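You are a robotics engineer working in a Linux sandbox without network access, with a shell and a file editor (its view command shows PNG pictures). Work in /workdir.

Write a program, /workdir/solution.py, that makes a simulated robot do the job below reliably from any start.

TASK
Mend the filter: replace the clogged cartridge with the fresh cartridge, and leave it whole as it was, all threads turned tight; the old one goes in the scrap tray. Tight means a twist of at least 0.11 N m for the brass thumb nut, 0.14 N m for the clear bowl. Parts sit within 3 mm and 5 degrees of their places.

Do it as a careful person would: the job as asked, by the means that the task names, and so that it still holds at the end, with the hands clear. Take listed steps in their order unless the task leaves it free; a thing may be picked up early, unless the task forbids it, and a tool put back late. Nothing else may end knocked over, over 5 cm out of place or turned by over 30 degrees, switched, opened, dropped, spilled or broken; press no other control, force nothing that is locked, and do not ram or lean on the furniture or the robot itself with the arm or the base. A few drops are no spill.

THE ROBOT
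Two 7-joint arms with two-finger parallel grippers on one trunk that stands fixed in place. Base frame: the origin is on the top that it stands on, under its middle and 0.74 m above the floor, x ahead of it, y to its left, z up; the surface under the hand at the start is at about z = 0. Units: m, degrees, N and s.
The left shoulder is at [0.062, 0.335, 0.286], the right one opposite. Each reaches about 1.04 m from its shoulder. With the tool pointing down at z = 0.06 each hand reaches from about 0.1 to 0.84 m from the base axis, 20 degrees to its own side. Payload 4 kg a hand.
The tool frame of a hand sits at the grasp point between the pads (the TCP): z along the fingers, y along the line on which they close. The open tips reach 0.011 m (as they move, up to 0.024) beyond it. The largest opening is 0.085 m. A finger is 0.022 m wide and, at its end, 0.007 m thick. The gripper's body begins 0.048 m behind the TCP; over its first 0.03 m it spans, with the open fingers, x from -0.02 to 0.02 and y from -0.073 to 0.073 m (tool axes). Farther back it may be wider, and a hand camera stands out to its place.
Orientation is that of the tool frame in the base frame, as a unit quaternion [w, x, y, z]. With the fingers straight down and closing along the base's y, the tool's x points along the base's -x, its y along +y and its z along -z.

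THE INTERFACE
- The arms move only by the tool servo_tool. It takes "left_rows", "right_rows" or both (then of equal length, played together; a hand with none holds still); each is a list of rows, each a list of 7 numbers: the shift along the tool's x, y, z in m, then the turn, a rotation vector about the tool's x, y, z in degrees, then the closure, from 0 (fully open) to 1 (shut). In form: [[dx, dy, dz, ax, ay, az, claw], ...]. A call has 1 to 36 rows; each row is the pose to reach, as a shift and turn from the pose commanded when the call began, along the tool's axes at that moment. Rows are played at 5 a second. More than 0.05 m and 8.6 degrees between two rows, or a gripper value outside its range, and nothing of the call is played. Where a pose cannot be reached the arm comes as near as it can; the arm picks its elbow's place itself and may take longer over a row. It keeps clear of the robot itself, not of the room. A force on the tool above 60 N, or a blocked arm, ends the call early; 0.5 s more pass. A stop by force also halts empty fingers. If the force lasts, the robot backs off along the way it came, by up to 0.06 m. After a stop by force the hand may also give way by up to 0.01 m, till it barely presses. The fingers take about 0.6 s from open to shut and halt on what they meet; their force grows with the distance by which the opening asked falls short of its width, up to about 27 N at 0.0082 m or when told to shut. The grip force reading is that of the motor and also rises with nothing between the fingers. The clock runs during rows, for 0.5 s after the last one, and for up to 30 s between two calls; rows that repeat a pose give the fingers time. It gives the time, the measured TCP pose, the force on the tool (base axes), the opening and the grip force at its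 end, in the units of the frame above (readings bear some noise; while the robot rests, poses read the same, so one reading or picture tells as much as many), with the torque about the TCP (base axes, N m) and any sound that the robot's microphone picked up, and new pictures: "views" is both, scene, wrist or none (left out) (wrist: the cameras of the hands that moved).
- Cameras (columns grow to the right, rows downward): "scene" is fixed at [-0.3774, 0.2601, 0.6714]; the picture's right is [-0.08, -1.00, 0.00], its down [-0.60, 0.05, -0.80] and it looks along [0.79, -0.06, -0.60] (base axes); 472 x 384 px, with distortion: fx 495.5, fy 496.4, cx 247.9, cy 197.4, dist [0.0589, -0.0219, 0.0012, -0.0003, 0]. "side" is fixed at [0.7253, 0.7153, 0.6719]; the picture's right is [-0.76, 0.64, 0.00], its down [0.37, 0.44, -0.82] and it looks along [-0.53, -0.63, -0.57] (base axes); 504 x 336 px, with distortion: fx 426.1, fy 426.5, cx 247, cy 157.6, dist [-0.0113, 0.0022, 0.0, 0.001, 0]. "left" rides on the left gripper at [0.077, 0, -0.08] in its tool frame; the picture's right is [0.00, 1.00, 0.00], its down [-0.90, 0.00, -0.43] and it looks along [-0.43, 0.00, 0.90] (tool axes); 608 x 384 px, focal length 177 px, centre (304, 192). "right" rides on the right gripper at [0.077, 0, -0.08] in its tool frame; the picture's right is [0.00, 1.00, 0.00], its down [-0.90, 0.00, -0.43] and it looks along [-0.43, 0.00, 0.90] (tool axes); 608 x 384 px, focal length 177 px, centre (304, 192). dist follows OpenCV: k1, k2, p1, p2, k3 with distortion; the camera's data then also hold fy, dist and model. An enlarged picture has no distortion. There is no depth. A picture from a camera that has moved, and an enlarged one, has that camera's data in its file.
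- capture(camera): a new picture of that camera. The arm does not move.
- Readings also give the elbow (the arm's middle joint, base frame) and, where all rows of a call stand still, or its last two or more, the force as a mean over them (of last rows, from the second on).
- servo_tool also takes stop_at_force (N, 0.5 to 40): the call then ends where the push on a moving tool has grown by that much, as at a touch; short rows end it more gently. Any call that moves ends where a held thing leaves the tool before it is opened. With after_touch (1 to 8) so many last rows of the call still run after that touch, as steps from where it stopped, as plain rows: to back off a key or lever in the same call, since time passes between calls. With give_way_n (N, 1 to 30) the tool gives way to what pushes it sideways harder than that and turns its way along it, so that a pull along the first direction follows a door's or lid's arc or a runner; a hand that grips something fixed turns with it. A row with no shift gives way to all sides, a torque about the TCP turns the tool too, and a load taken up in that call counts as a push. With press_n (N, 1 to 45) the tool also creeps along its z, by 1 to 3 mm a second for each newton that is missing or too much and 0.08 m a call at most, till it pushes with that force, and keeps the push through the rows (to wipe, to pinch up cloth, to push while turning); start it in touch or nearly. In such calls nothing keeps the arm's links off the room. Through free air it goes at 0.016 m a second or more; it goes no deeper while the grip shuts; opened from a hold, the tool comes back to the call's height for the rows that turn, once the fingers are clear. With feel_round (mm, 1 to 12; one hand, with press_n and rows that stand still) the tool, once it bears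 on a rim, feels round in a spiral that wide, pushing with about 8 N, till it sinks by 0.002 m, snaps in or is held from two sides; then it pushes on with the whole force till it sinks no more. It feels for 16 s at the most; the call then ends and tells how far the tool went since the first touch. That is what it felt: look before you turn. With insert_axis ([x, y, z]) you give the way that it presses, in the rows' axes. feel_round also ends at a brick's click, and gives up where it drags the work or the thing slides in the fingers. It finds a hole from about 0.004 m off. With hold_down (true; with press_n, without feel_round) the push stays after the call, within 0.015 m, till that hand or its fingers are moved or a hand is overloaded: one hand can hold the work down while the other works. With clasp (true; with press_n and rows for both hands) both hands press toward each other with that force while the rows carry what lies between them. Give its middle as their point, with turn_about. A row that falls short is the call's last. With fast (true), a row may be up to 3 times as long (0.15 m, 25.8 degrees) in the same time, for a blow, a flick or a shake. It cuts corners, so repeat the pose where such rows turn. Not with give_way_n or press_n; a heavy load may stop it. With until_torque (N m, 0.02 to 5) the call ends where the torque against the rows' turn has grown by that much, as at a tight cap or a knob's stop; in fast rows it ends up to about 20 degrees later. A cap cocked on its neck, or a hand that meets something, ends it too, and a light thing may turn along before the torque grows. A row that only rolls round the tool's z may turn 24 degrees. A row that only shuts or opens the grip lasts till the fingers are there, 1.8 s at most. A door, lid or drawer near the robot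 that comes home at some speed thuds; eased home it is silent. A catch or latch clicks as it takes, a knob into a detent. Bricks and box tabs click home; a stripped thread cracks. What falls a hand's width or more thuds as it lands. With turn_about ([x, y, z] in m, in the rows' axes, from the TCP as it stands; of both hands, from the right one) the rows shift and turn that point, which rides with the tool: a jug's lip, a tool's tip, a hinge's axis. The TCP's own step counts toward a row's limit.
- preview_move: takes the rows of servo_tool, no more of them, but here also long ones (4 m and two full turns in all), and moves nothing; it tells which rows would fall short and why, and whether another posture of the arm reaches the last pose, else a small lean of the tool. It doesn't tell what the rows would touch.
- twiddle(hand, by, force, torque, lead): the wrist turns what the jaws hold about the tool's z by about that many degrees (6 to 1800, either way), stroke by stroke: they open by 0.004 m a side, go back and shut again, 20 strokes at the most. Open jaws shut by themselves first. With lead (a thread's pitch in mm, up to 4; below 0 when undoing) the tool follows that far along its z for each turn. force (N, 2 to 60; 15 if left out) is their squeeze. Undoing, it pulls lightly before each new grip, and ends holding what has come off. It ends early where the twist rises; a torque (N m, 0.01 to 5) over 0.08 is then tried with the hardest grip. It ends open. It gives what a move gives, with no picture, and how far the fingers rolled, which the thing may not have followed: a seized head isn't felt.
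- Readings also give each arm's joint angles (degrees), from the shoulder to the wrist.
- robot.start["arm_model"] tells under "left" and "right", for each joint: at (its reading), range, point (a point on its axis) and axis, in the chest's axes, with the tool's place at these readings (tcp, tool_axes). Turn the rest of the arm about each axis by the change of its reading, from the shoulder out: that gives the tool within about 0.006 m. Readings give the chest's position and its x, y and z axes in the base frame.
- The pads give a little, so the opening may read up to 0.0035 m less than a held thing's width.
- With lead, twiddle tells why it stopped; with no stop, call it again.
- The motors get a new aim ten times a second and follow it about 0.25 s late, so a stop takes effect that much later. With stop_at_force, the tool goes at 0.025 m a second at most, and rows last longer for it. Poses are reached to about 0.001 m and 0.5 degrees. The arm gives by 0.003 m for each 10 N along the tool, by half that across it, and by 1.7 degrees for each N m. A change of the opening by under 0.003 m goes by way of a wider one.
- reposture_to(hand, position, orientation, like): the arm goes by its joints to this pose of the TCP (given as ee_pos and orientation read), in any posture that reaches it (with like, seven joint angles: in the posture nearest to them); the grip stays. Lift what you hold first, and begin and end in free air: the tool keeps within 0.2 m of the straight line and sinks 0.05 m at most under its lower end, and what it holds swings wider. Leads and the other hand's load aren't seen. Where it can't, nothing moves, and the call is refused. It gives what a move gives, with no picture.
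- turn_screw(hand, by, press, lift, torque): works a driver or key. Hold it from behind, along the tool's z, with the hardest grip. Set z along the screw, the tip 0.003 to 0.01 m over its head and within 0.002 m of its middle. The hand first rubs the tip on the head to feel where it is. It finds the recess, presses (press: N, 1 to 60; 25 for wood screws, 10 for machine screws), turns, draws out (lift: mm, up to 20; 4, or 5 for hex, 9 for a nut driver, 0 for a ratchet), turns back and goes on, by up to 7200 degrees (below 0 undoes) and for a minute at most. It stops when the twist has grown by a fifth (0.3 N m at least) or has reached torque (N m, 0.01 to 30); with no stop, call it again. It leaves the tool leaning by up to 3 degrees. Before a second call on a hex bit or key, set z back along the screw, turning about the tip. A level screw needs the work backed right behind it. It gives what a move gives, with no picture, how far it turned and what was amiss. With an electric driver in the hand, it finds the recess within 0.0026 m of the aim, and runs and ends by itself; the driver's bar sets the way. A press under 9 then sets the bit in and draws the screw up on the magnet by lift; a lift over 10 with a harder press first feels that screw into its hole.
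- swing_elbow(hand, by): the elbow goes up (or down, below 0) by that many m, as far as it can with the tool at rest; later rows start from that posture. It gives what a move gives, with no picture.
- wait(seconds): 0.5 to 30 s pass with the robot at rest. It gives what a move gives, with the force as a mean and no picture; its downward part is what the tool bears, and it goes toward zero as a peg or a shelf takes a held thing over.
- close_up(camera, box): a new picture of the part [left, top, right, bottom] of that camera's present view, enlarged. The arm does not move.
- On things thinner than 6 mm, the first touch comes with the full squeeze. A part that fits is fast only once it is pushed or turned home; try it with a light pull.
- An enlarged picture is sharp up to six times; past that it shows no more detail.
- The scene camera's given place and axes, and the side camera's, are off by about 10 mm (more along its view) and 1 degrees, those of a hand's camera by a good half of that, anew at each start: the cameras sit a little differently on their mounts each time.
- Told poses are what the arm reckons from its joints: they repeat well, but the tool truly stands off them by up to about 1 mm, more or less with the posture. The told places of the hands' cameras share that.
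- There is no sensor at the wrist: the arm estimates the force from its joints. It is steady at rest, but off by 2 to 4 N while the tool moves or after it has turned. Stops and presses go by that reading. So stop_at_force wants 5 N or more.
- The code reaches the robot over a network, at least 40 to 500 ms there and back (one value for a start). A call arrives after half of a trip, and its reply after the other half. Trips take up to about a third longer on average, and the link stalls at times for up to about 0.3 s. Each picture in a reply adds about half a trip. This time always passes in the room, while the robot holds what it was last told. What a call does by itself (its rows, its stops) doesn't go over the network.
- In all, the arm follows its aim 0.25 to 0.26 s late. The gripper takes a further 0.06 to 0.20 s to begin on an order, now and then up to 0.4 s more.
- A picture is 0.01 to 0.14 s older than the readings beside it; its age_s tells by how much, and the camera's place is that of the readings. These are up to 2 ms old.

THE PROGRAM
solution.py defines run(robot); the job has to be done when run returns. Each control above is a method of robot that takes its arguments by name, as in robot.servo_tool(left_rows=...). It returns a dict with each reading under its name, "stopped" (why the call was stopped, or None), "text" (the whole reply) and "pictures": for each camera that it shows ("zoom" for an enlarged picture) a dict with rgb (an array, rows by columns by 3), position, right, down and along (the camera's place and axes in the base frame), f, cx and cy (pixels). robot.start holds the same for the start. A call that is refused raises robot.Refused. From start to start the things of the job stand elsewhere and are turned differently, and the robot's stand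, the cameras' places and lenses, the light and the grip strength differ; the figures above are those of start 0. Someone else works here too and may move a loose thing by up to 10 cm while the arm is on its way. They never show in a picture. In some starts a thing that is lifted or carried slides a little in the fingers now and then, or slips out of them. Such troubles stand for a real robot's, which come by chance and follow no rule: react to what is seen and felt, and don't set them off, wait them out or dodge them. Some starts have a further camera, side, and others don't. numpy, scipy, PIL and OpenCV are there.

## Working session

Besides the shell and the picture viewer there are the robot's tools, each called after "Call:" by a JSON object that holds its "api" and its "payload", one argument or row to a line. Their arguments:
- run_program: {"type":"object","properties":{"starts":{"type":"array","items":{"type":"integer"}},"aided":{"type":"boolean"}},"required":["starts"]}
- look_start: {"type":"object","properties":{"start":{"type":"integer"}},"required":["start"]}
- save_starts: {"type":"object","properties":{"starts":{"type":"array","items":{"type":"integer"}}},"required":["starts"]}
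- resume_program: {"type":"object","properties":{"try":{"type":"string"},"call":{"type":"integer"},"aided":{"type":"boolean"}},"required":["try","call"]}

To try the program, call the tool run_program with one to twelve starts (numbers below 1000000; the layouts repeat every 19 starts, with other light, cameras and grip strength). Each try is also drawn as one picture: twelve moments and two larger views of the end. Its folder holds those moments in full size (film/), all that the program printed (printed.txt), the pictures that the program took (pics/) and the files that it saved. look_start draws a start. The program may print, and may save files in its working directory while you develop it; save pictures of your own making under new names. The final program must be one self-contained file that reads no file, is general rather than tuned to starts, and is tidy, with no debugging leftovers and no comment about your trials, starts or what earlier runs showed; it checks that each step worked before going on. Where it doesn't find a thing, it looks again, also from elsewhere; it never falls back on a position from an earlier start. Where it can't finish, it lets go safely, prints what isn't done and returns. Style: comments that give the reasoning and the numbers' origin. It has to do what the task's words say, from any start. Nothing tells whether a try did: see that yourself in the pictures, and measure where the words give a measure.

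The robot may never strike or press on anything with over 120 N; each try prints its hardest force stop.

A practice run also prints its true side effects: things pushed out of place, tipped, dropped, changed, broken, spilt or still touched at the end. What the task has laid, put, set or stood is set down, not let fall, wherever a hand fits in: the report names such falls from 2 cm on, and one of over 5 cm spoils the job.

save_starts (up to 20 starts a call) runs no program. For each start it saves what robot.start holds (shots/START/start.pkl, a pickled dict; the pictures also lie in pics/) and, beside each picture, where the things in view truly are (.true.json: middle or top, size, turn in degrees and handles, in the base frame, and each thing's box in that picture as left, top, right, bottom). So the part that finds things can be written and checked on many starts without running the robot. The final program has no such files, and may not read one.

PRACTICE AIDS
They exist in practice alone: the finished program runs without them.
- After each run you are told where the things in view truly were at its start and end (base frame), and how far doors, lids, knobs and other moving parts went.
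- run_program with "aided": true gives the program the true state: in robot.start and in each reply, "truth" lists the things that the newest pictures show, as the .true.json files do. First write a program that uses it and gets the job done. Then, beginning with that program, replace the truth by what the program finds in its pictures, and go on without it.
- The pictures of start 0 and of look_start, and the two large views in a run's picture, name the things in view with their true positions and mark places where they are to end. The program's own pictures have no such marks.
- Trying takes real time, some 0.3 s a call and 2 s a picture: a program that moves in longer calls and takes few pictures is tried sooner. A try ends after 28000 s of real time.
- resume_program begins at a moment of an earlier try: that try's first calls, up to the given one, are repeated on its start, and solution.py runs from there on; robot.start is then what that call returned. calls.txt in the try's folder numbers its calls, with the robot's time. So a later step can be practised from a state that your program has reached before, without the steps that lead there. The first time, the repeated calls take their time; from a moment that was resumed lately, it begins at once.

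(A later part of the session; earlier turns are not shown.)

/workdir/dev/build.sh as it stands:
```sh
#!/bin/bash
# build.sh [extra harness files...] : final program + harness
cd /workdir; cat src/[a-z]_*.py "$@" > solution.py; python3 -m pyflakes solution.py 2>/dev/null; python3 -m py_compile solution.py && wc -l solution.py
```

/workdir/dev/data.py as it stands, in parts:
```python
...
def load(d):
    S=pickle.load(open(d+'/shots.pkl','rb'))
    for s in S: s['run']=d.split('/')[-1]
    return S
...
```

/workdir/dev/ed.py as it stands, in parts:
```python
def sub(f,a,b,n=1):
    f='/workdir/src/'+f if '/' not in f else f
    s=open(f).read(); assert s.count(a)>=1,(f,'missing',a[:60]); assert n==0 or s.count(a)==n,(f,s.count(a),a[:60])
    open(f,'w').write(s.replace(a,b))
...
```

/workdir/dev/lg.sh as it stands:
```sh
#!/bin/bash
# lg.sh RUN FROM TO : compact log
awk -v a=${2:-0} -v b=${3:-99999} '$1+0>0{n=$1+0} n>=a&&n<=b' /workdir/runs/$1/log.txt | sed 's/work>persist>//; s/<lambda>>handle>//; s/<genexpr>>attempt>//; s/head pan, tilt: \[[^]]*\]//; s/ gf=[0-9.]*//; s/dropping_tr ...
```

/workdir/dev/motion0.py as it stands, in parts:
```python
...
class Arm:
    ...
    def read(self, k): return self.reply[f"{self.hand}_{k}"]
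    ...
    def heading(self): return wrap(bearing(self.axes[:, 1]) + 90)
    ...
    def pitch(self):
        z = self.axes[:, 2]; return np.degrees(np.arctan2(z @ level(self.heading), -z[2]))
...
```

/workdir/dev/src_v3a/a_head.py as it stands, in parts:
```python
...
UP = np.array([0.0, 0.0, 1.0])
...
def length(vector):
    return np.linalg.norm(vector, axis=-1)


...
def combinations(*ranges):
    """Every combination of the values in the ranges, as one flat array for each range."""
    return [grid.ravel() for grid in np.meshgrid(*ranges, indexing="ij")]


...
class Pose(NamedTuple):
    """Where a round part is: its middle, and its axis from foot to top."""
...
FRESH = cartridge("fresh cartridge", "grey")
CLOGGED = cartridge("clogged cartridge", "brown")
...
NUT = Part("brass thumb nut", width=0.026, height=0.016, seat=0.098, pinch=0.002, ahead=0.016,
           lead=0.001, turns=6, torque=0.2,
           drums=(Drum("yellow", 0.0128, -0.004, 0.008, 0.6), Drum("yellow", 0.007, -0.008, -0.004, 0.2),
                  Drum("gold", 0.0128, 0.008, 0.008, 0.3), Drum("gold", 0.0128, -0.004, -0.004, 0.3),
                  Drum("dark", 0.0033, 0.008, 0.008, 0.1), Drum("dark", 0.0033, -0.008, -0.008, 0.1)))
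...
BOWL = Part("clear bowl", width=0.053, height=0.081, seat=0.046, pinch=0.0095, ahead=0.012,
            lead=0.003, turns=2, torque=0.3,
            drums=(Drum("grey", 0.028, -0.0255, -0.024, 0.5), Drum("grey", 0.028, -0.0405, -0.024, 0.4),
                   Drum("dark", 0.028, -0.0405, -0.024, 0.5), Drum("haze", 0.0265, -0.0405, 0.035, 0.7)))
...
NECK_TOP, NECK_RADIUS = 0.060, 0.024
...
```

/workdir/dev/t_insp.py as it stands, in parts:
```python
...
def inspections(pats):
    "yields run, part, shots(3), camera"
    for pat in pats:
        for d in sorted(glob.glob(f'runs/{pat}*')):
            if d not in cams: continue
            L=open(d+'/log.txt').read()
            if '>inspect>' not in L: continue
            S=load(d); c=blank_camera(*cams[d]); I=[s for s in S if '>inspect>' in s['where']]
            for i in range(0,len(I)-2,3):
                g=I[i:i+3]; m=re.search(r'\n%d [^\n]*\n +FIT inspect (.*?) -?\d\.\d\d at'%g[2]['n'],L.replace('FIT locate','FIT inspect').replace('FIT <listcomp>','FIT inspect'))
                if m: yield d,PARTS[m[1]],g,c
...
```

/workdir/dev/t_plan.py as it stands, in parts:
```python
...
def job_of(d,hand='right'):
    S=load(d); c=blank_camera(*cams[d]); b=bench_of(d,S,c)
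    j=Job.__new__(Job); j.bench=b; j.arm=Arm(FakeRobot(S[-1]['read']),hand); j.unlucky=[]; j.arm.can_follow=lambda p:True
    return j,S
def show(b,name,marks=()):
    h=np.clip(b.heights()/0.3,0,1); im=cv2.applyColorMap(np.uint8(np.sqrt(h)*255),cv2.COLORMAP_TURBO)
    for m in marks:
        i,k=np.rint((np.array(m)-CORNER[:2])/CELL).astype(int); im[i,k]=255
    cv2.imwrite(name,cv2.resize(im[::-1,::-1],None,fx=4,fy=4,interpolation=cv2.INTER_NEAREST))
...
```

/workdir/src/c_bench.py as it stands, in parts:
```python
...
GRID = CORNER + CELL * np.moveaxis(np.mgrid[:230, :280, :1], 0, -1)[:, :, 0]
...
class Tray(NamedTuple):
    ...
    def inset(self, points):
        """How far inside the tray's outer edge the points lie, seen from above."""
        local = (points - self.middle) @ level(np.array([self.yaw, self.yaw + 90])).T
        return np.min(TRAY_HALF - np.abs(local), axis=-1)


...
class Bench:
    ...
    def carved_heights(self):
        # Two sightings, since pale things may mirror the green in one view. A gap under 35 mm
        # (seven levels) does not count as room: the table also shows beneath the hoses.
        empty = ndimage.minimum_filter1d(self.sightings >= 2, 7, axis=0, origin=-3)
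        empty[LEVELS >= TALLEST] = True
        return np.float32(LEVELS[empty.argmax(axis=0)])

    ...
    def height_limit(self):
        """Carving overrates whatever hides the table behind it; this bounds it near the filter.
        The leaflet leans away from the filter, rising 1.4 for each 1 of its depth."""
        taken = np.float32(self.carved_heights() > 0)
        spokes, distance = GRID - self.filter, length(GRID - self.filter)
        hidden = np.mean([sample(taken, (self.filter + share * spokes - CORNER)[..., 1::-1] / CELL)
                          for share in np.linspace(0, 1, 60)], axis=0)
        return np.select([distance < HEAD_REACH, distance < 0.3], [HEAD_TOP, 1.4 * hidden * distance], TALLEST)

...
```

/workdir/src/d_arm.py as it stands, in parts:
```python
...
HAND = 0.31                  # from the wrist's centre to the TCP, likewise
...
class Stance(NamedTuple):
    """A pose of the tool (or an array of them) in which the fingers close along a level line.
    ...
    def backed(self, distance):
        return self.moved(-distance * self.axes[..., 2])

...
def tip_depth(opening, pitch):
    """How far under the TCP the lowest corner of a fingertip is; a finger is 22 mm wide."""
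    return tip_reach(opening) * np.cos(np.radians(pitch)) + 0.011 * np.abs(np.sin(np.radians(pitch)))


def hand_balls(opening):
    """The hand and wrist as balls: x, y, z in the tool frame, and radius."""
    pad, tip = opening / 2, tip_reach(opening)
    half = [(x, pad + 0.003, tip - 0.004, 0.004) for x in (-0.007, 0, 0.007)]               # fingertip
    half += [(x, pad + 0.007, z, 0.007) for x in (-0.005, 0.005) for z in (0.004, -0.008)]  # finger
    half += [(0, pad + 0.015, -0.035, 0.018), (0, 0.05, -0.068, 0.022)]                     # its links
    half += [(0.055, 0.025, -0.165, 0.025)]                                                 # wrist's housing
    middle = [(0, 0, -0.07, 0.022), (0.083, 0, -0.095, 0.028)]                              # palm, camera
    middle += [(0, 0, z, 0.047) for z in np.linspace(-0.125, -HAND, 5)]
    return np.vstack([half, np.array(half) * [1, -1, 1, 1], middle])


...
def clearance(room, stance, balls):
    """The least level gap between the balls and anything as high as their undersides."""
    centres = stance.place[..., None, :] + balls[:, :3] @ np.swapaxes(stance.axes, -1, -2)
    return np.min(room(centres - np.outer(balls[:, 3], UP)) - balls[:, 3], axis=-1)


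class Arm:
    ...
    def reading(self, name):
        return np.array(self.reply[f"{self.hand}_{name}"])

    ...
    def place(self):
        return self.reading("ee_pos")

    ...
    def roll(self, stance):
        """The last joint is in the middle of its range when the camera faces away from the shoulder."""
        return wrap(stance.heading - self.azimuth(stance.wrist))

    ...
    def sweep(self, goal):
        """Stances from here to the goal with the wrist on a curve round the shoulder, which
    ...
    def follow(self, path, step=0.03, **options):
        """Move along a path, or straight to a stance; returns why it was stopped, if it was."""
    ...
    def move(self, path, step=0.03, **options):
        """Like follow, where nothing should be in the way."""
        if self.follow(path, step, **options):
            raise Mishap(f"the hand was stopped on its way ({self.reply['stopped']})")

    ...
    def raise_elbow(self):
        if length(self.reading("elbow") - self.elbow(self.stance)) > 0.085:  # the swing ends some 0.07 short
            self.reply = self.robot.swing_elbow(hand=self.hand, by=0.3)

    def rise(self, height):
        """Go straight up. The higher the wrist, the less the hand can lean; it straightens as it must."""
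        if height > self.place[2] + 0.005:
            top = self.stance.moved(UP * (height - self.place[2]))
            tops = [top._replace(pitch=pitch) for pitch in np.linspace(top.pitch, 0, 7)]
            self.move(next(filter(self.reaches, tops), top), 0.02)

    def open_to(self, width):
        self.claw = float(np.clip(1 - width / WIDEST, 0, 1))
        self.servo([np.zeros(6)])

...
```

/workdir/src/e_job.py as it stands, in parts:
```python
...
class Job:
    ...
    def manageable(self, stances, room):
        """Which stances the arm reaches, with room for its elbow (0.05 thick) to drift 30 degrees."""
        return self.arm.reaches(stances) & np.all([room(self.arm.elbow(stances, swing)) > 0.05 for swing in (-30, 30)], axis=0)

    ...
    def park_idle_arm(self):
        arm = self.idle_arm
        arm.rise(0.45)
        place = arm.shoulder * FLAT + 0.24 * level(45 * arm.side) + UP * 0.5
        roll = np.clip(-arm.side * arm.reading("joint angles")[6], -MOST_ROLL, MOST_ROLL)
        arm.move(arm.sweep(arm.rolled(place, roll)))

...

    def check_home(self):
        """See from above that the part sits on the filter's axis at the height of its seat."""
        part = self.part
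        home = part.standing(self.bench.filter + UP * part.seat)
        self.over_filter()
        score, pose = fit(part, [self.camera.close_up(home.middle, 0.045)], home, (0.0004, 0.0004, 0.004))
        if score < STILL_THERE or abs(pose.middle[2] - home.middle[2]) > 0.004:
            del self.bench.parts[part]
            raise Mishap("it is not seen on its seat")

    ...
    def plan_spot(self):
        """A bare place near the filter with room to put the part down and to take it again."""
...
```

View /workdir/pics/m.png

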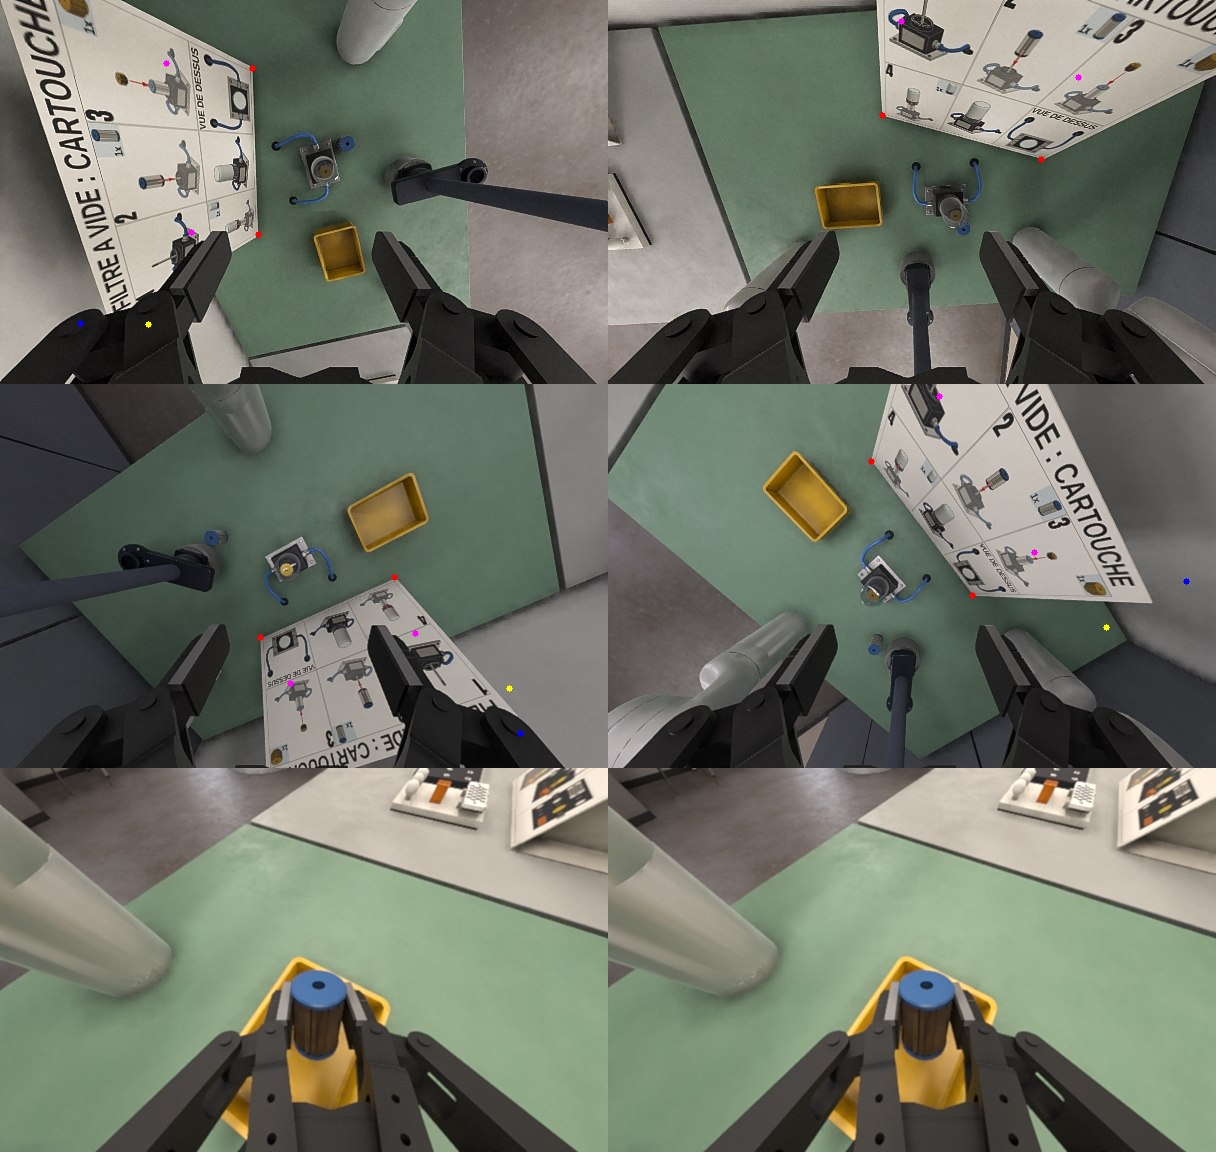

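```bash
cd /workdir; cat > /tmp/t.py <<'EOF'
import sys; sys.path.insert(0,'/workdir/dev')
from t_plan import *
def go(d,h):
    j,S=job_of(d,h); j.part=NUT; j.arm.laden=True
    if d.endswith('36'): show(j.bench,'pics/m.png')
    for ax,name in (([0,0,1.],'upside down'),([-.5,0,-.866],'skew-30'),([.866,0,-.5],'skew60')):
        j.hold=Pose(np.array([0,0,.016]),np.array(ax))
        def choose(costs,st,en,ex):
            room=j.bench.room(); ok=j.manageable(st,room)&j.manageable(en,room); c=np.where(ok,costs+(j.arm.roll(st)/200)**2,np.inf)
            balls=hand_balls(.044); i=c.argmin()
            print(d[5:],name,'fin',np.isfinite(costs).sum(),ok.sum(),np.isfinite(c).sum(),'n<6',(c<6).sum(),'best %.1f'%c[i],st.place[i],st.heading[i],round(st.pitch[i]),'roll %.0f'%j.arm.roll(st)[i],'gap %.3f exit %.3f'%(clearance(room,st,balls)[i],clearance(room,ex,balls)[i]))
            return i
        j.choose=choose; j.plan_spot()
for n in (36,28): go(f'runs/017_start{n}','left')
for n in (19,21,24,25,27): go(f'runs/017_start{n}','right')
EOF
OMP_NUM_THREADS=1 python3 /tmp/t.py; Q=1 W=330 dev/lg.sh 017_start36 255 277 | sed 's/attempt>//; s/screw_on>lower_onto_filter>//' | grep -v "close_up\|FIT"
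```

```text
017_start36 upside down fin 485 5996 359 n<6 0 best 15.3 [ 0.18 -0.23  0.02] 0 0 roll 78 gap 0.024 exit 0.039
017_start36 skew-30 fin 5987 4936 4347 n<6 461 best 1.2 [0.13 0.02 0.03] 20 -30 roll 70 gap 0.022 exit 0.075
017_start36 skew60 fin 5892 556 433 n<6 0 best 15.4 [ 0.18 -0.23  0.02] 0 60 roll 105 gap -0.015 exit -0.067
017_start28 upside down fin 754 6094 485 n<6 0 best 17.2 [ 0.17 -0.19  0.02] 20 0 roll 99 gap 0.008 exit 0.060
017_start28 skew-30 fin 6018 5217 4273 n<6 170 best 0.8 [ 0.1  -0.13  0.03] 200 -30 roll -58 gap 0.025 exit 0.021
017_start28 skew60 fin 6010 849 588 n<6 0 best 19.1 [ 0.13 -0.2   0.02] 180 60 roll -123 gap -0.021 exit -0.045
017_start19 upside down fin 673 5249 528 n<6 4 best 2.4 [0.27 0.33 0.02] 140 0 roll 68 gap 0.067 exit 0.067
017_start19 skew-30 fin 5180 4693 3563 n<6 385 best 0.7 [0.18 0.19 0.03] 80 -30 roll 2 gap 0.035 exit 0.024
017_start19 skew60 fin 5180 803 660 n<6 0 best 6.8 [0.1  0.19 0.02] 200 60 roll 136 gap 0.010 exit 0.022
017_start21 upside down fin 324 5086 202 n<6 0 best 19.0 [0.18 0.23 0.02] 0 0 roll -78 gap 0.011 exit 0.046
017_start21 skew-30 fin 5166 5144 3882 n<6 418 best 0.8 [0.1  0.16 0.03] 160 -30 roll 59 gap 0.025 exit 0.019
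017_start21 skew60 fin 4895 377 257 n<6 0 best 17.0 [0.18 0.23 0.02] 0 60 roll -105 gap -0.014 exit -0.069
017_start24 upside down fin 571 9652 472 n<6 2 best 4.0 [0.12 0.2  0.02] 180 0 roll 96 gap 0.010 exit 0.017
017_start24 skew-30 fin 9668 8024 6965 n<6 2367 best 0.7 [0.19 0.1  0.03] 140 -30 roll 51 gap 0.025 exit 0.020
017_start24 skew60 fin 9376 793 678 n<6 5 best 2.4 [0.13 0.17 0.02] 200 60 roll 139 gap 0.015 exit -0.008
017_start25 upside down fin 405 5087 236 n<6 0 best 16.7 [0.18 0.23 0.02] 0 0 roll -78 gap 0.012 exit 0.046
017_start25 skew-30 fin 5149 4924 3783 n<6 395 best 0.7 [0.1  0.14 0.03] 160 -30 roll 58 gap 0.025 exit 0.020
017_start25 skew60 fin 4903 459 296 n<6 0 best 14.8 [0.18 0.23 0.02] 0 60 roll -105 gap -0.010 exit -0.069
017_start27 upside down fin 569 7766 400 n<6 2 best 3.8 [0.12 0.2  0.02] 180 0 roll 96 gap 0.010 exit 0.017
017_start27 skew-30 fin 7771 6695 5514 n<6 986 best 0.8 [0.18 0.15 0.03] 80 -30 roll 3 gap 0.030 exit 0.042
017_start27 skew60 fin 7503 735 549 n<6 2 best 4.0 [0.12 0.2  0.02] 180 60 roll 122 gap 0.017 exit 0.020
255 find><genexpr>>inspect>circle>travel>cross>move 4 t=468.5 p=[0.171 -0.0761 0.3404] hd=-120 tilt=0.2 F=[-1.1 -2.4 -1.6] o=0.0851 q=[47 19 -40 82 13 84 34] 
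256 find><genexpr>>inspect>circle>travel>cross>move 4 t=470.1 p=[0.2094 0.0147 0.3392] hd=-150 tilt=0.2 F=[-0.8 -2.2 -1.8] o=0.0851 q=[20 10 -53 94 8 80 76] 
258 pick_up>plan_grasp>choose>can_follow preview_move every row is in reach
259 pick_up>travel>cross>move 5 t=480.3 p=[0.2154 -0.089 0.2077] hd=-178 tilt=16.4 F=[-0.8 -1.0 -2.5] o=0.0851 q=[49 31 -47 99 42 68 66] 
260 pick_up>travel>cross>raise_elbow swing_elbow {'by': 0.3} t=481.9 p=[0.2158 -0.089 0.2072] hd=-177 tilt=16.4 F=[-0.7 -0.9 -2.3] o=0.0851 q=[60 26 -30 99 33 62 74] left hand out of reach approached as far as the arm can: row 1
261 pick_up>travel>cross>move 5 t=483.6 p=[0.1668 -0.2168 0.1073] hd=160 tilt=29.9 F=[-0.2 -2.2 -3.8] o=0.0851 q=[80 44 -23 94 59 55 63] 
262 pick_up>travel>move 1 t=484.5 p=[0.1671 -0.2169 0.0975] hd=160 tilt=30.0 F=[-0.7 -2.3 -2.8] o=0.0851 q=[81 45 -22 95 61 53 61] 
263 pick_up>open_to 1 t=485.8 p=[0.1671 -0.2168 0.0975] hd=160 tilt=30.0 F=[0.2 -2.3 -3.5] o=0.0441 q=[81 45 -22 95 61 53 61] 
265 pick_up>creep>move 10 {'stop_at_force': 10} t=489.2 p=[0.1902 -0.2267 0.0545] hd=160 tilt=30.0 F=[-1.8 -0.5 0.9] o=0.0441 q=[80 50 -20 94 64 50 60] 
267 pick_up 7 {'stop_at_force': 10} t=492.7 p=[0.203 -0.2325 0.0283] hd=160 tilt=30.0 F=[1.2 0.1 0.4] o=0.0441 q=[79 53 -18 93 67 46 58] 
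268 pick_up>grip>open_to 1 t=494.5 p=[0.2031 -0.2323 0.0282] hd=160 tilt=29.9 F=[0.2 0.0 0.1] o=0.0255 q=[79 53 -18 93 67 46 58] 
269 put_aside>plan_spot>choose>lift_off>rise>move 4 t=496.8 p=[0.2026 -0.2325 0.0926] hd=160 tilt=30.2 F=[0.7 -0.5 -2.7] o=0.0255 q=[77 46 -22 92 61 52 66] 
270 put_aside>plan_spot>choose>can_follow preview_move left hand would fall short: row 15 16 17 18 19 20 21 22 23 24 25 26 27 28 29 30 31 32 33 34 35 (row 15: the arm would meet the other arm; short by 0.015 m and 6.0 degrees; no clear posture reaches the last pose from here; it does with the t
271 put_aside>plan_spot>choose>can_follow preview_move left hand would fall short: row 14 15 16 17 18 19 20 21 22 23 24 25 26 27 28 29 30 31 32 33 34 35 (row 14: the arm would meet the other arm; short by 0.008 m and 3.0 degrees; no clear posture reaches the last pose from here; it does with th
272 put_aside>plan_spot>choose>can_follow preview_move every row is in reach
273 put_aside>travel>cross>move 5 t=499.7 p=[0.1528 -0.2022 0.0993] hd=168 tilt=5.4 F=[2.9 0.4 0.9] o=0.0255 q=[56 52 -42 80 30 62 92] 
274 put_aside>travel>cross>raise_elbow swing_elbow {'by': 0.3} t=501.9 p=[0.1524 -0.202 0.099] hd=168 tilt=5.4 F=[2.3 -0.2 -0.5] o=0.0255 q=[76 44 -2 81 -4 57 117] left hand out of reach approached as far as the arm can: row 1
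275 put_aside>travel>cross>move 5 t=503.8 p=[0.1153 -0.1906 0.0932] hd=176 tilt=42.9 F=[2.1 -0.2 1.3] o=0.0255 q=[56 58 -16 72 -25 74 129] 
276 put_aside>travel>cross>move 4 t=505.3 p=[0.1256 -0.1907 0.1481] hd=180 tilt=59.5 F=[2.7 0.5 2.0] o=0.0255 q=[48 62 -20 66 -33 87 129] 
277 put_aside>travel>move 4 t=506.8 p=[0.1247 -0.1897 0.0809] hd=-180 tilt=60.0 F=[2.2 0.2 2.7] o=0.0255 q=[48 69 -20 66 -31 82 133] 
```

View /workdir/pics/m.png

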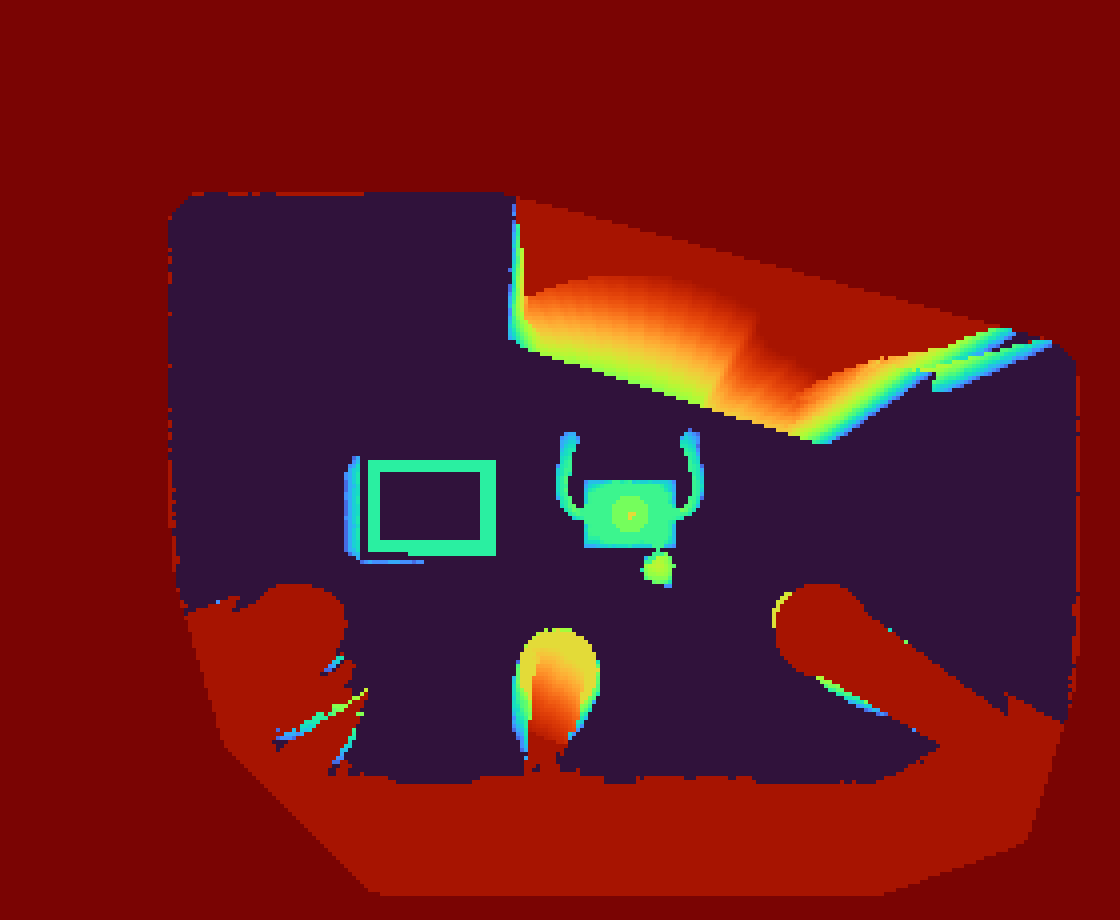

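```bash
cd /workdir; cat > dev/x_lean.py <<'EOF'

def run(robot):
    job = Job(robot); arm = job.arm
    job.park_idle_arm(); arm.rise(0.38)
    spot = np.array([0.17, -0.03, 0.0])
    arm.open_to(0.026)
    arm.move(arm.sweep(Stance(spot + UP * 0.2, 75.0, 0.0)))
    for pitch in (-30, -40, -45, -50, -55, -62):
        try:
            arm.move(Stance(spot + UP * 0.08, 75.0, pitch)); arm.raise_elbow()
            arm.follow(Stance(spot, 75.0, pitch), 0.003, stop_at_force=6)
            print(pitch, arm.place, round(float(tip_depth(0.026, pitch)), 4), arm.reading('force'), arm.reading('ft_torque'), arm.reading('joint angles'))
        except Mishap as e:
            print(pitch, e)
    arm.rise(0.2)
EOF
dev/build.sh dev/x_lean.py
```

```text
1450 solution.py
```

Call:
{"api": "run_program", "payload": {
  "starts": [29],
  "aided": true
}}

```text
start 29: the program ran to its end; ended at 47 s after 18 calls; force stops 0; side effects: none; picture: runs/018_start29/film.png
truly, at the start (base frame, m): fresh cartridge middle [0.379, 0.105, 0.026], turned 180.0 degrees; brass thumb nut middle [0.305, 0.11, 0.106], turned -90.0 degrees; clear bowl middle [0.305, 0.11, 0.087], turned -90.0 degrees; clogged cartridge middle [0.305, 0.11, 0.072], turned -90.0 degrees; scrap tray top [0.315, 0.36, 0.004], turned -90.0 degrees; leaflet middle [0.566, 0.023, 0.133], turned -83.0 degrees; scrap tray middle [0.315, 0.36, 0.02], turned -90.0 degrees
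truly, at the end (base frame, m): fresh cartridge middle [0.379, 0.105, 0.026], turned 180.0 degrees; brass thumb nut middle [0.305, 0.11, 0.106], turned -90.0 degrees; clear bowl middle [0.305, 0.11, 0.087], turned -90.0 degrees; clogged cartridge middle [0.305, 0.11, 0.072], turned -90.0 degrees; scrap tray top [0.315, 0.36, 0.004], turned -90.0 degrees; leaflet middle [0.566, 0.023, 0.133], turned -83.0 degrees
-30 [ 0.1704 -0.0293  0.0261] 0.0252 [-1.1 -0.2  1. ] [ 0.   -0.01  0.08] [ 78.4  48.5  10.9 101.4  -5.9  60.6  10.5]
-40 [ 0.1697 -0.0304  0.0251] 0.0245 [1.  1.6 1. ] [ 0.05  0.02 -0.26] [77.5 55.7  9.9 91.5 -4.8 73.8  8.8]
-45 [ 0.1701 -0.0295  0.0243] 0.0239 [0.8 0.4 4.8] [0.28 0.07 0.28] [76.9 59.3  8.9 86.5 -3.6 79.9  8. ]
-50 [ 0.1701 -0.0303  0.0239] 0.0231 [-1.1 -1.   3.4] [ 0.51 -0.19  0.13] [76.3 62.6  7.9 82.3 -2.8 85.3  7.2]
-55 [ 0.1702 -0.0299  0.0233] 0.0221 [-0.9 -0.6  4.3] [ 0.55 -0.08  0.48] [75.8 66.5  7.  77.2 -2.  91.5  6.3]
-62 [ 0.1695 -0.0297  0.0367] 0.0204 [-0.1  0.4 -0.8] [-0.16  0.07  0.11] [ 75.3  70.1   6.2  71.5  -1.2 100.2   5.8]
```

```bash
cd /workdir; cat > /tmp/e3.py <<'EOF'
import sys; sys.path.insert(0,'/workdir/dev')
from ed import *
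sub('d_arm.py','''    half += [(0.055, 0.025, -0.165, 0.025)]                                                 # wrist's housing
    middle = [(0, 0, -0.07, 0.022), (0.083, 0, -0.095, 0.028)]                              # palm, camera
    middle += [(0, 0, z, 0.047) for z in np.linspace(-0.125, -HAND, 5)]
''','''    half += [(0.082, 0.01, -0.098, 0.02), (0.055, 0.025, -0.165, 0.025)]                    # camera, housing
    middle = [(0, 0, -0.07, 0.022)] + [(0, 0, z, 0.047) for z in np.linspace(-0.125, -HAND, 5)]
''')
sub('c_bench.py','rising 1.4 for each','rising 1.9 for each')
sub('c_bench.py','''        taken = np.float32(self.carved_heights() > 0)
        spokes, distance = GRID - self.filter, length(GRID - self.filter)
''','''        spokes, distance = GRID - self.filter, length(GRID - self.filter)
        taken = np.float32((self.carved_heights() > 0) & (distance > NECK_RADIUS))
''')
sub('c_bench.py','1.4 * hidden','1.9 * hidden')
EOF
python3 /tmp/e3.py; cat > /tmp/t.py <<'EOF'
import sys; sys.path.insert(0,'/workdir/dev')
from t_plan import *
def go(d):
    n=int(d.split('start')[1])%19
    j,S=job_of(d,'left' if n in(9,17) else 'right'); b=j.bench; room=b.room()
    spots = GRID[::3, ::3][ndimage.binary_erosion(b.table, iterations=12)[::3, ::3]]
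    margins = np.minimum(room(spots), -b.tray.inset(spots))
    spots=spots[(margins>.045)&(length(spots - b.filter) < 0.35) & (spots[:, 0] > 0.08)]
    i,h=combinations(np.arange(len(spots)),np.arange(0,360,20)); balls=hand_balls(.05)
    def ok(p,h=h):
        s=Stance(spots[i]+UP*.017,h,np.full(len(h),float(p))).backed(.014)
        return j.manageable(s,room)&j.manageable(s.backed(.08),room)&(np.minimum(clearance(room,s,balls),clearance(room,s.backed(.08),balls))>.012)
    return f"{n:2d} {len(spots)} "+' '.join(f'{p}:{ok(p).sum()}' for p in (-50,-45,-30,0,20,25,30,35,40,45))+' | with -50: '+' '.join(f'{p}:{(ok(p)&ok(-50)).sum()}/{(ok(p,h+180)&ok(-50)).sum()}' for p in (0,30,35,40))+' | with 0: '+' '.join(f'{p}:{(ok(p)&ok(0)).sum()}/{(ok(p,h+180)&ok(0)).sum()}' for p in (30,35,40))
D={int(d.split('start')[1])%19:d for d in sorted(glob.glob('runs/01[567]_*'))}
with Pool(2) as p: print('\n'.join(p.map(go,[D[k] for k in sorted(D)])))
EOF
OMP_NUM_THREADS=1 python3 /tmp/t.py
```

```text
 0 297 -50:33 -45:67 -30:519 0:1354 20:1154 25:940 30:735 35:532 40:324 45:211 | with -50: 0:3/0 30:0/20 35:0/23 40:0/25 | with 0: 30:247/307 35:141/238 40:66/147
 1 309 -50:90 -45:141 -30:854 0:1814 20:1467 25:1199 30:950 35:699 40:462 45:336 | with -50: 0:42/23 30:17/75 35:14/81 40:4/79 | with 0: 30:473/524 35:320/424 40:196/295
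 2 322 -50:288 -45:430 -30:1007 0:1744 20:320 25:191 30:105 35:49 40:20 45:4 | with -50: 0:64/58 30:0/0 35:0/0 40:0/0 | with 0: 30:28/40 35:4/12 40:3/6
 3 322 -50:102 -45:158 -30:1003 0:1553 20:1250 25:1038 30:839 35:637 40:410 45:240 | with -50: 0:11/6 30:0/41 35:0/49 40:0/50 | with 0: 30:353/403 35:247/342 40:137/232
 4 363 -50:70 -45:136 -30:871 0:1949 20:1427 25:1106 30:836 35:586 40:352 45:214 | with -50: 0:14/11 30:10/24 35:10/27 40:7/27 | with 0: 30:332/408 35:194/299 40:103/188
 5 585 -50:861 -45:1082 -30:2704 0:5369 20:1981 25:1239 30:766 35:434 40:204 45:104 | with -50: 0:432/347 30:2/71 35:0/44 40:0/24 | with 0: 30:498/648 35:229/330 40:102/155
 6 292 -50:65 -45:118 -30:549 0:1556 20:380 25:267 30:191 35:110 40:46 45:5 | with -50: 0:26/21 30:0/0 35:0/0 40:0/0 | with 0: 30:31/48 35:5/13 40:3/6
 7 316 -50:34 -45:84 -30:695 0:1730 20:1355 25:1082 30:834 35:591 40:356 45:217 | with -50: 0:9/6 30:4/20 35:3/23 40:1/23 | with 0: 30:319/390 35:188/297 40:99/184
 8 491 -50:299 -45:433 -30:1420 0:3127 20:1098 25:767 30:571 35:435 40:210 45:111 | with -50: 0:95/75 30:0/10 35:0/8 40:0/6 | with 0: 30:237/335 35:129/207 40:69/108
 9 284 -50:3 -45:9 -30:306 0:981 20:975 25:862 30:606 35:393 40:189 45:66 | with -50: 0:0/0 30:0/3 35:0/3 40:0/3 | with 0: 30:62/134 35:14/61 40:7/29
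10 601 -50:874 -45:1152 -30:2531 0:4513 20:1480 25:970 30:667 35:494 40:268 45:159 | with -50: 0:418/303 30:0/29 35:0/25 40:0/20 | with 0: 30:284/396 35:148/240 40:80/129
11 308 -50:75 -45:137 -30:904 0:1828 20:1442 25:1183 30:942 35:702 40:460 45:292 | with -50: 0:34/27 30:23/59 35:17/67 40:7/64 | with 0: 30:455/513 35:310/414 40:187/286
12 307 -50:84 -45:128 -30:766 0:1269 20:922 25:795 30:647 35:440 40:229 45:150 | with -50: 0:6/3 30:0/25 35:0/32 40:0/34 | with 0: 30:232/222 35:129/157 40:56/80
13 299 -50:35 -45:78 -30:612 0:1559 20:1368 25:1095 30:850 35:594 40:348 45:186 | with -50: 0:15/12 30:12/28 35:10/29 40:6/29 | with 0: 30:340/413 35:196/304 40:100/177
14 355 -50:196 -45:249 -30:923 0:1596 20:732 25:588 30:473 35:283 40:116 45:36 | with -50: 0:43/34 30:0/2 35:0/2 40:0/2 | with 0: 30:92/96 35:22/35 40:6/10
15 487 -50:338 -45:497 -30:1675 0:3849 20:1358 25:864 30:535 35:345 40:179 45:101 | with -50: 0:145/112 30:0/26 35:0/22 40:0/18 | with 0: 30:308/423 35:152/247 40:83/133
16 514 -50:612 -45:814 -30:2009 0:3608 20:1339 25:904 30:648 35:491 40:268 45:160 | with -50: 0:240/145 30:0/27 35:0/24 40:0/20 | with 0: 30:300/409 35:153/248 40:83/133
17 247 -50:22 -45:28 -30:365 0:1468 20:517 25:301 30:144 35:60 40:18 45:4 | with -50: 0:22/22 30:0/0 35:0/0 40:0/0 | with 0: 30:8/46 35:1/14 40:0/7
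18 490 -50:237 -45:421 -30:1528 0:3409 20:1176 25:851 30:630 35:474 40:245 45:139 | with -50: 0:68/34 30:0/23 35:0/22 40:0/19 | with 0: 30:296/411 35:151/251 40:81/134
```

```bash
cd /workdir; grep -h "FIT survey" runs/01[567]_*/log.txt | awk '{print $6}' | sort | tr '\n' ' '; echo; grep "FIT survey\|FIT calib" runs/017_start29/log.txt | cut -c1-150 | head -18; cat > /tmp/t.py <<'EOF'
import sys; sys.path.insert(0,'/workdir/dev')
from t_plan import *
ims=[]
def low(d,fn,name,k=1):
    L=open(d+'/log.txt').read(); S=load(d)
    F=sorted((float(m[2]),int(m[1])) for m in re.finditer(r'\n(\d+) [^\n]*\n +FIT %s %s (\d\.\d\d)'%(fn,name),L) if float(m[2])>.1)
    for sc,n in F[:k]:
        im=cv2.resize(pic([s for s in S if s['n']==n][0])['rgb'][:,112:496,::-1],(300,300)); cv2.putText(im,f'{d[-2:]} {fn} {sc}',(5,20),0,.6,(0,0,255),2); ims.append(im)
low('runs/017_start29','survey',NUT.name); low('runs/017_start28','survey',NUT.name); low('runs/017_start29','confirm',BOWL.name,2); low('runs/017_start19','confirm',BOWL.name); low('runs/017_start36','check_home',FRESH.name); low('runs/017_start27','check_home',FRESH.name); low('runs/017_start23','confirm',CLOGGED.name)
cv2.imwrite('pics/m.png',np.vstack([np.hstack(ims[i:i+4]) for i in (0,4)]))
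EOF
OMP_NUM_THREADS=1 python3 /tmp/t.py
```

```text
0.32 0.41 0.45 0.47 0.49 0.53 0.54 0.54 0.54 0.55 0.55 0.55 0.56 0.57 0.57 0.57 0.57 0.57 0.57 0.59 0.60 0.62 0.62 0.63 0.63 0.64 0.64 0.64 0.64 0.66 0.68 0.68 0.70 0.70 0.70 0.70 
   FIT survey brass thumb nut 0.32 at [0.303  0.1107 0.106 ] ax [0. 0. 1.] moved [-0.9  3.4  0. ] ERR [-2.   0.7  0. ] tilt 0
   FIT calibrate brass thumb nut 0.33 at [0.3002 0.1101 0.106 ] ax [0. 0. 1.] moved [-3.6  2.9  0. ] ERR [-4.8  0.1  0. ] tilt 0
   FIT calibrate brass thumb nut 0.25 at [0.3043 0.1059 0.106 ] ax [0. 0. 1.] moved [ 0.5 -1.4  0. ] ERR [-0.7 -4.1  0. ] tilt 0
   FIT calibrate brass thumb nut 0.26 at [0.3063 0.1034 0.106 ] ax [0. 0. 1.] moved [ 2.5 -3.9  0. ] ERR [ 1.3 -6.6  0. ] tilt 0
   FIT calibrate brass thumb nut 0.31 at [0.3056 0.1087 0.106 ] ax [0. 0. 1.] moved [1.8 1.5 0. ] ERR [ 0.6 -1.3  0. ] tilt 0
   FIT calibrate brass thumb nut 0.25 at [0.3067 0.115  0.106 ] ax [0. 0. 1.] moved [2.9 7.8 0. ] ERR [1.7 5.  0. ] tilt 0
   FIT calibrate brass thumb nut 0.28 at [0.3021 0.1092 0.106 ] ax [0. 0. 1.] moved [-1.7  1.9  0. ] ERR [-2.9 -0.8  0. ] tilt 0
   FIT calibrate brass thumb nut 0.34 at [0.3046 0.1128 0.106 ] ax [0. 0. 1.] moved [0.8 5.5 0. ] ERR [-0.4  2.8  0. ] tilt 0
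   FIT calibrate brass thumb nut 0.26 at [0.3006 0.1109 0.106 ] ax [0. 0. 1.] moved [-3.2  3.6  0. ] ERR [-4.4  0.9  0. ] tilt 0
   FIT calibrate brass thumb nut 0.45 at [0.3047 0.1117 0.106 ] ax [0. 0. 1.] moved [-0.2  0.9  0. ] ERR [-0.3  1.7  0. ] tilt 0
   FIT calibrate brass thumb nut 0.51 at [0.3044 0.1112 0.106 ] ax [0. 0. 1.] moved [-0.6  0.4  0. ] ERR [-0.6  1.2  0. ] tilt 0
   FIT calibrate brass thumb nut 0.48 at [0.3036 0.1093 0.106 ] ax [0. 0. 1.] moved [-1.4 -1.5  0. ] ERR [-1.4 -0.7  0. ] tilt 0
   FIT calibrate brass thumb nut 0.44 at [0.3041 0.1106 0.106 ] ax [0. 0. 1.] moved [-0.9 -0.2  0. ] ERR [-0.9  0.6  0. ] tilt 0
   FIT calibrate brass thumb nut 0.39 at [0.3054 0.1103 0.106 ] ax [0. 0. 1.] moved [ 0.4 -0.5  0. ] ERR [0.4 0.3 0. ] tilt 0
   FIT calibrate brass thumb nut 0.48 at [0.3047 0.1094 0.106 ] ax [0. 0. 1.] moved [-0.2 -1.3  0. ] ERR [-0.3 -0.6  0. ] tilt 0
   FIT calibrate brass thumb nut 0.45 at [0.3061 0.1111 0.106 ] ax [0. 0. 1.] moved [1.1 0.3 0. ] ERR [1.1 1.1 0. ] tilt 0
   FIT calibrate brass thumb nut 0.50 at [0.3056 0.1117 0.106 ] ax [0. 0. 1.] moved [0.7 0.9 0. ] ERR [0.6 1.7 0. ] tilt 0
```

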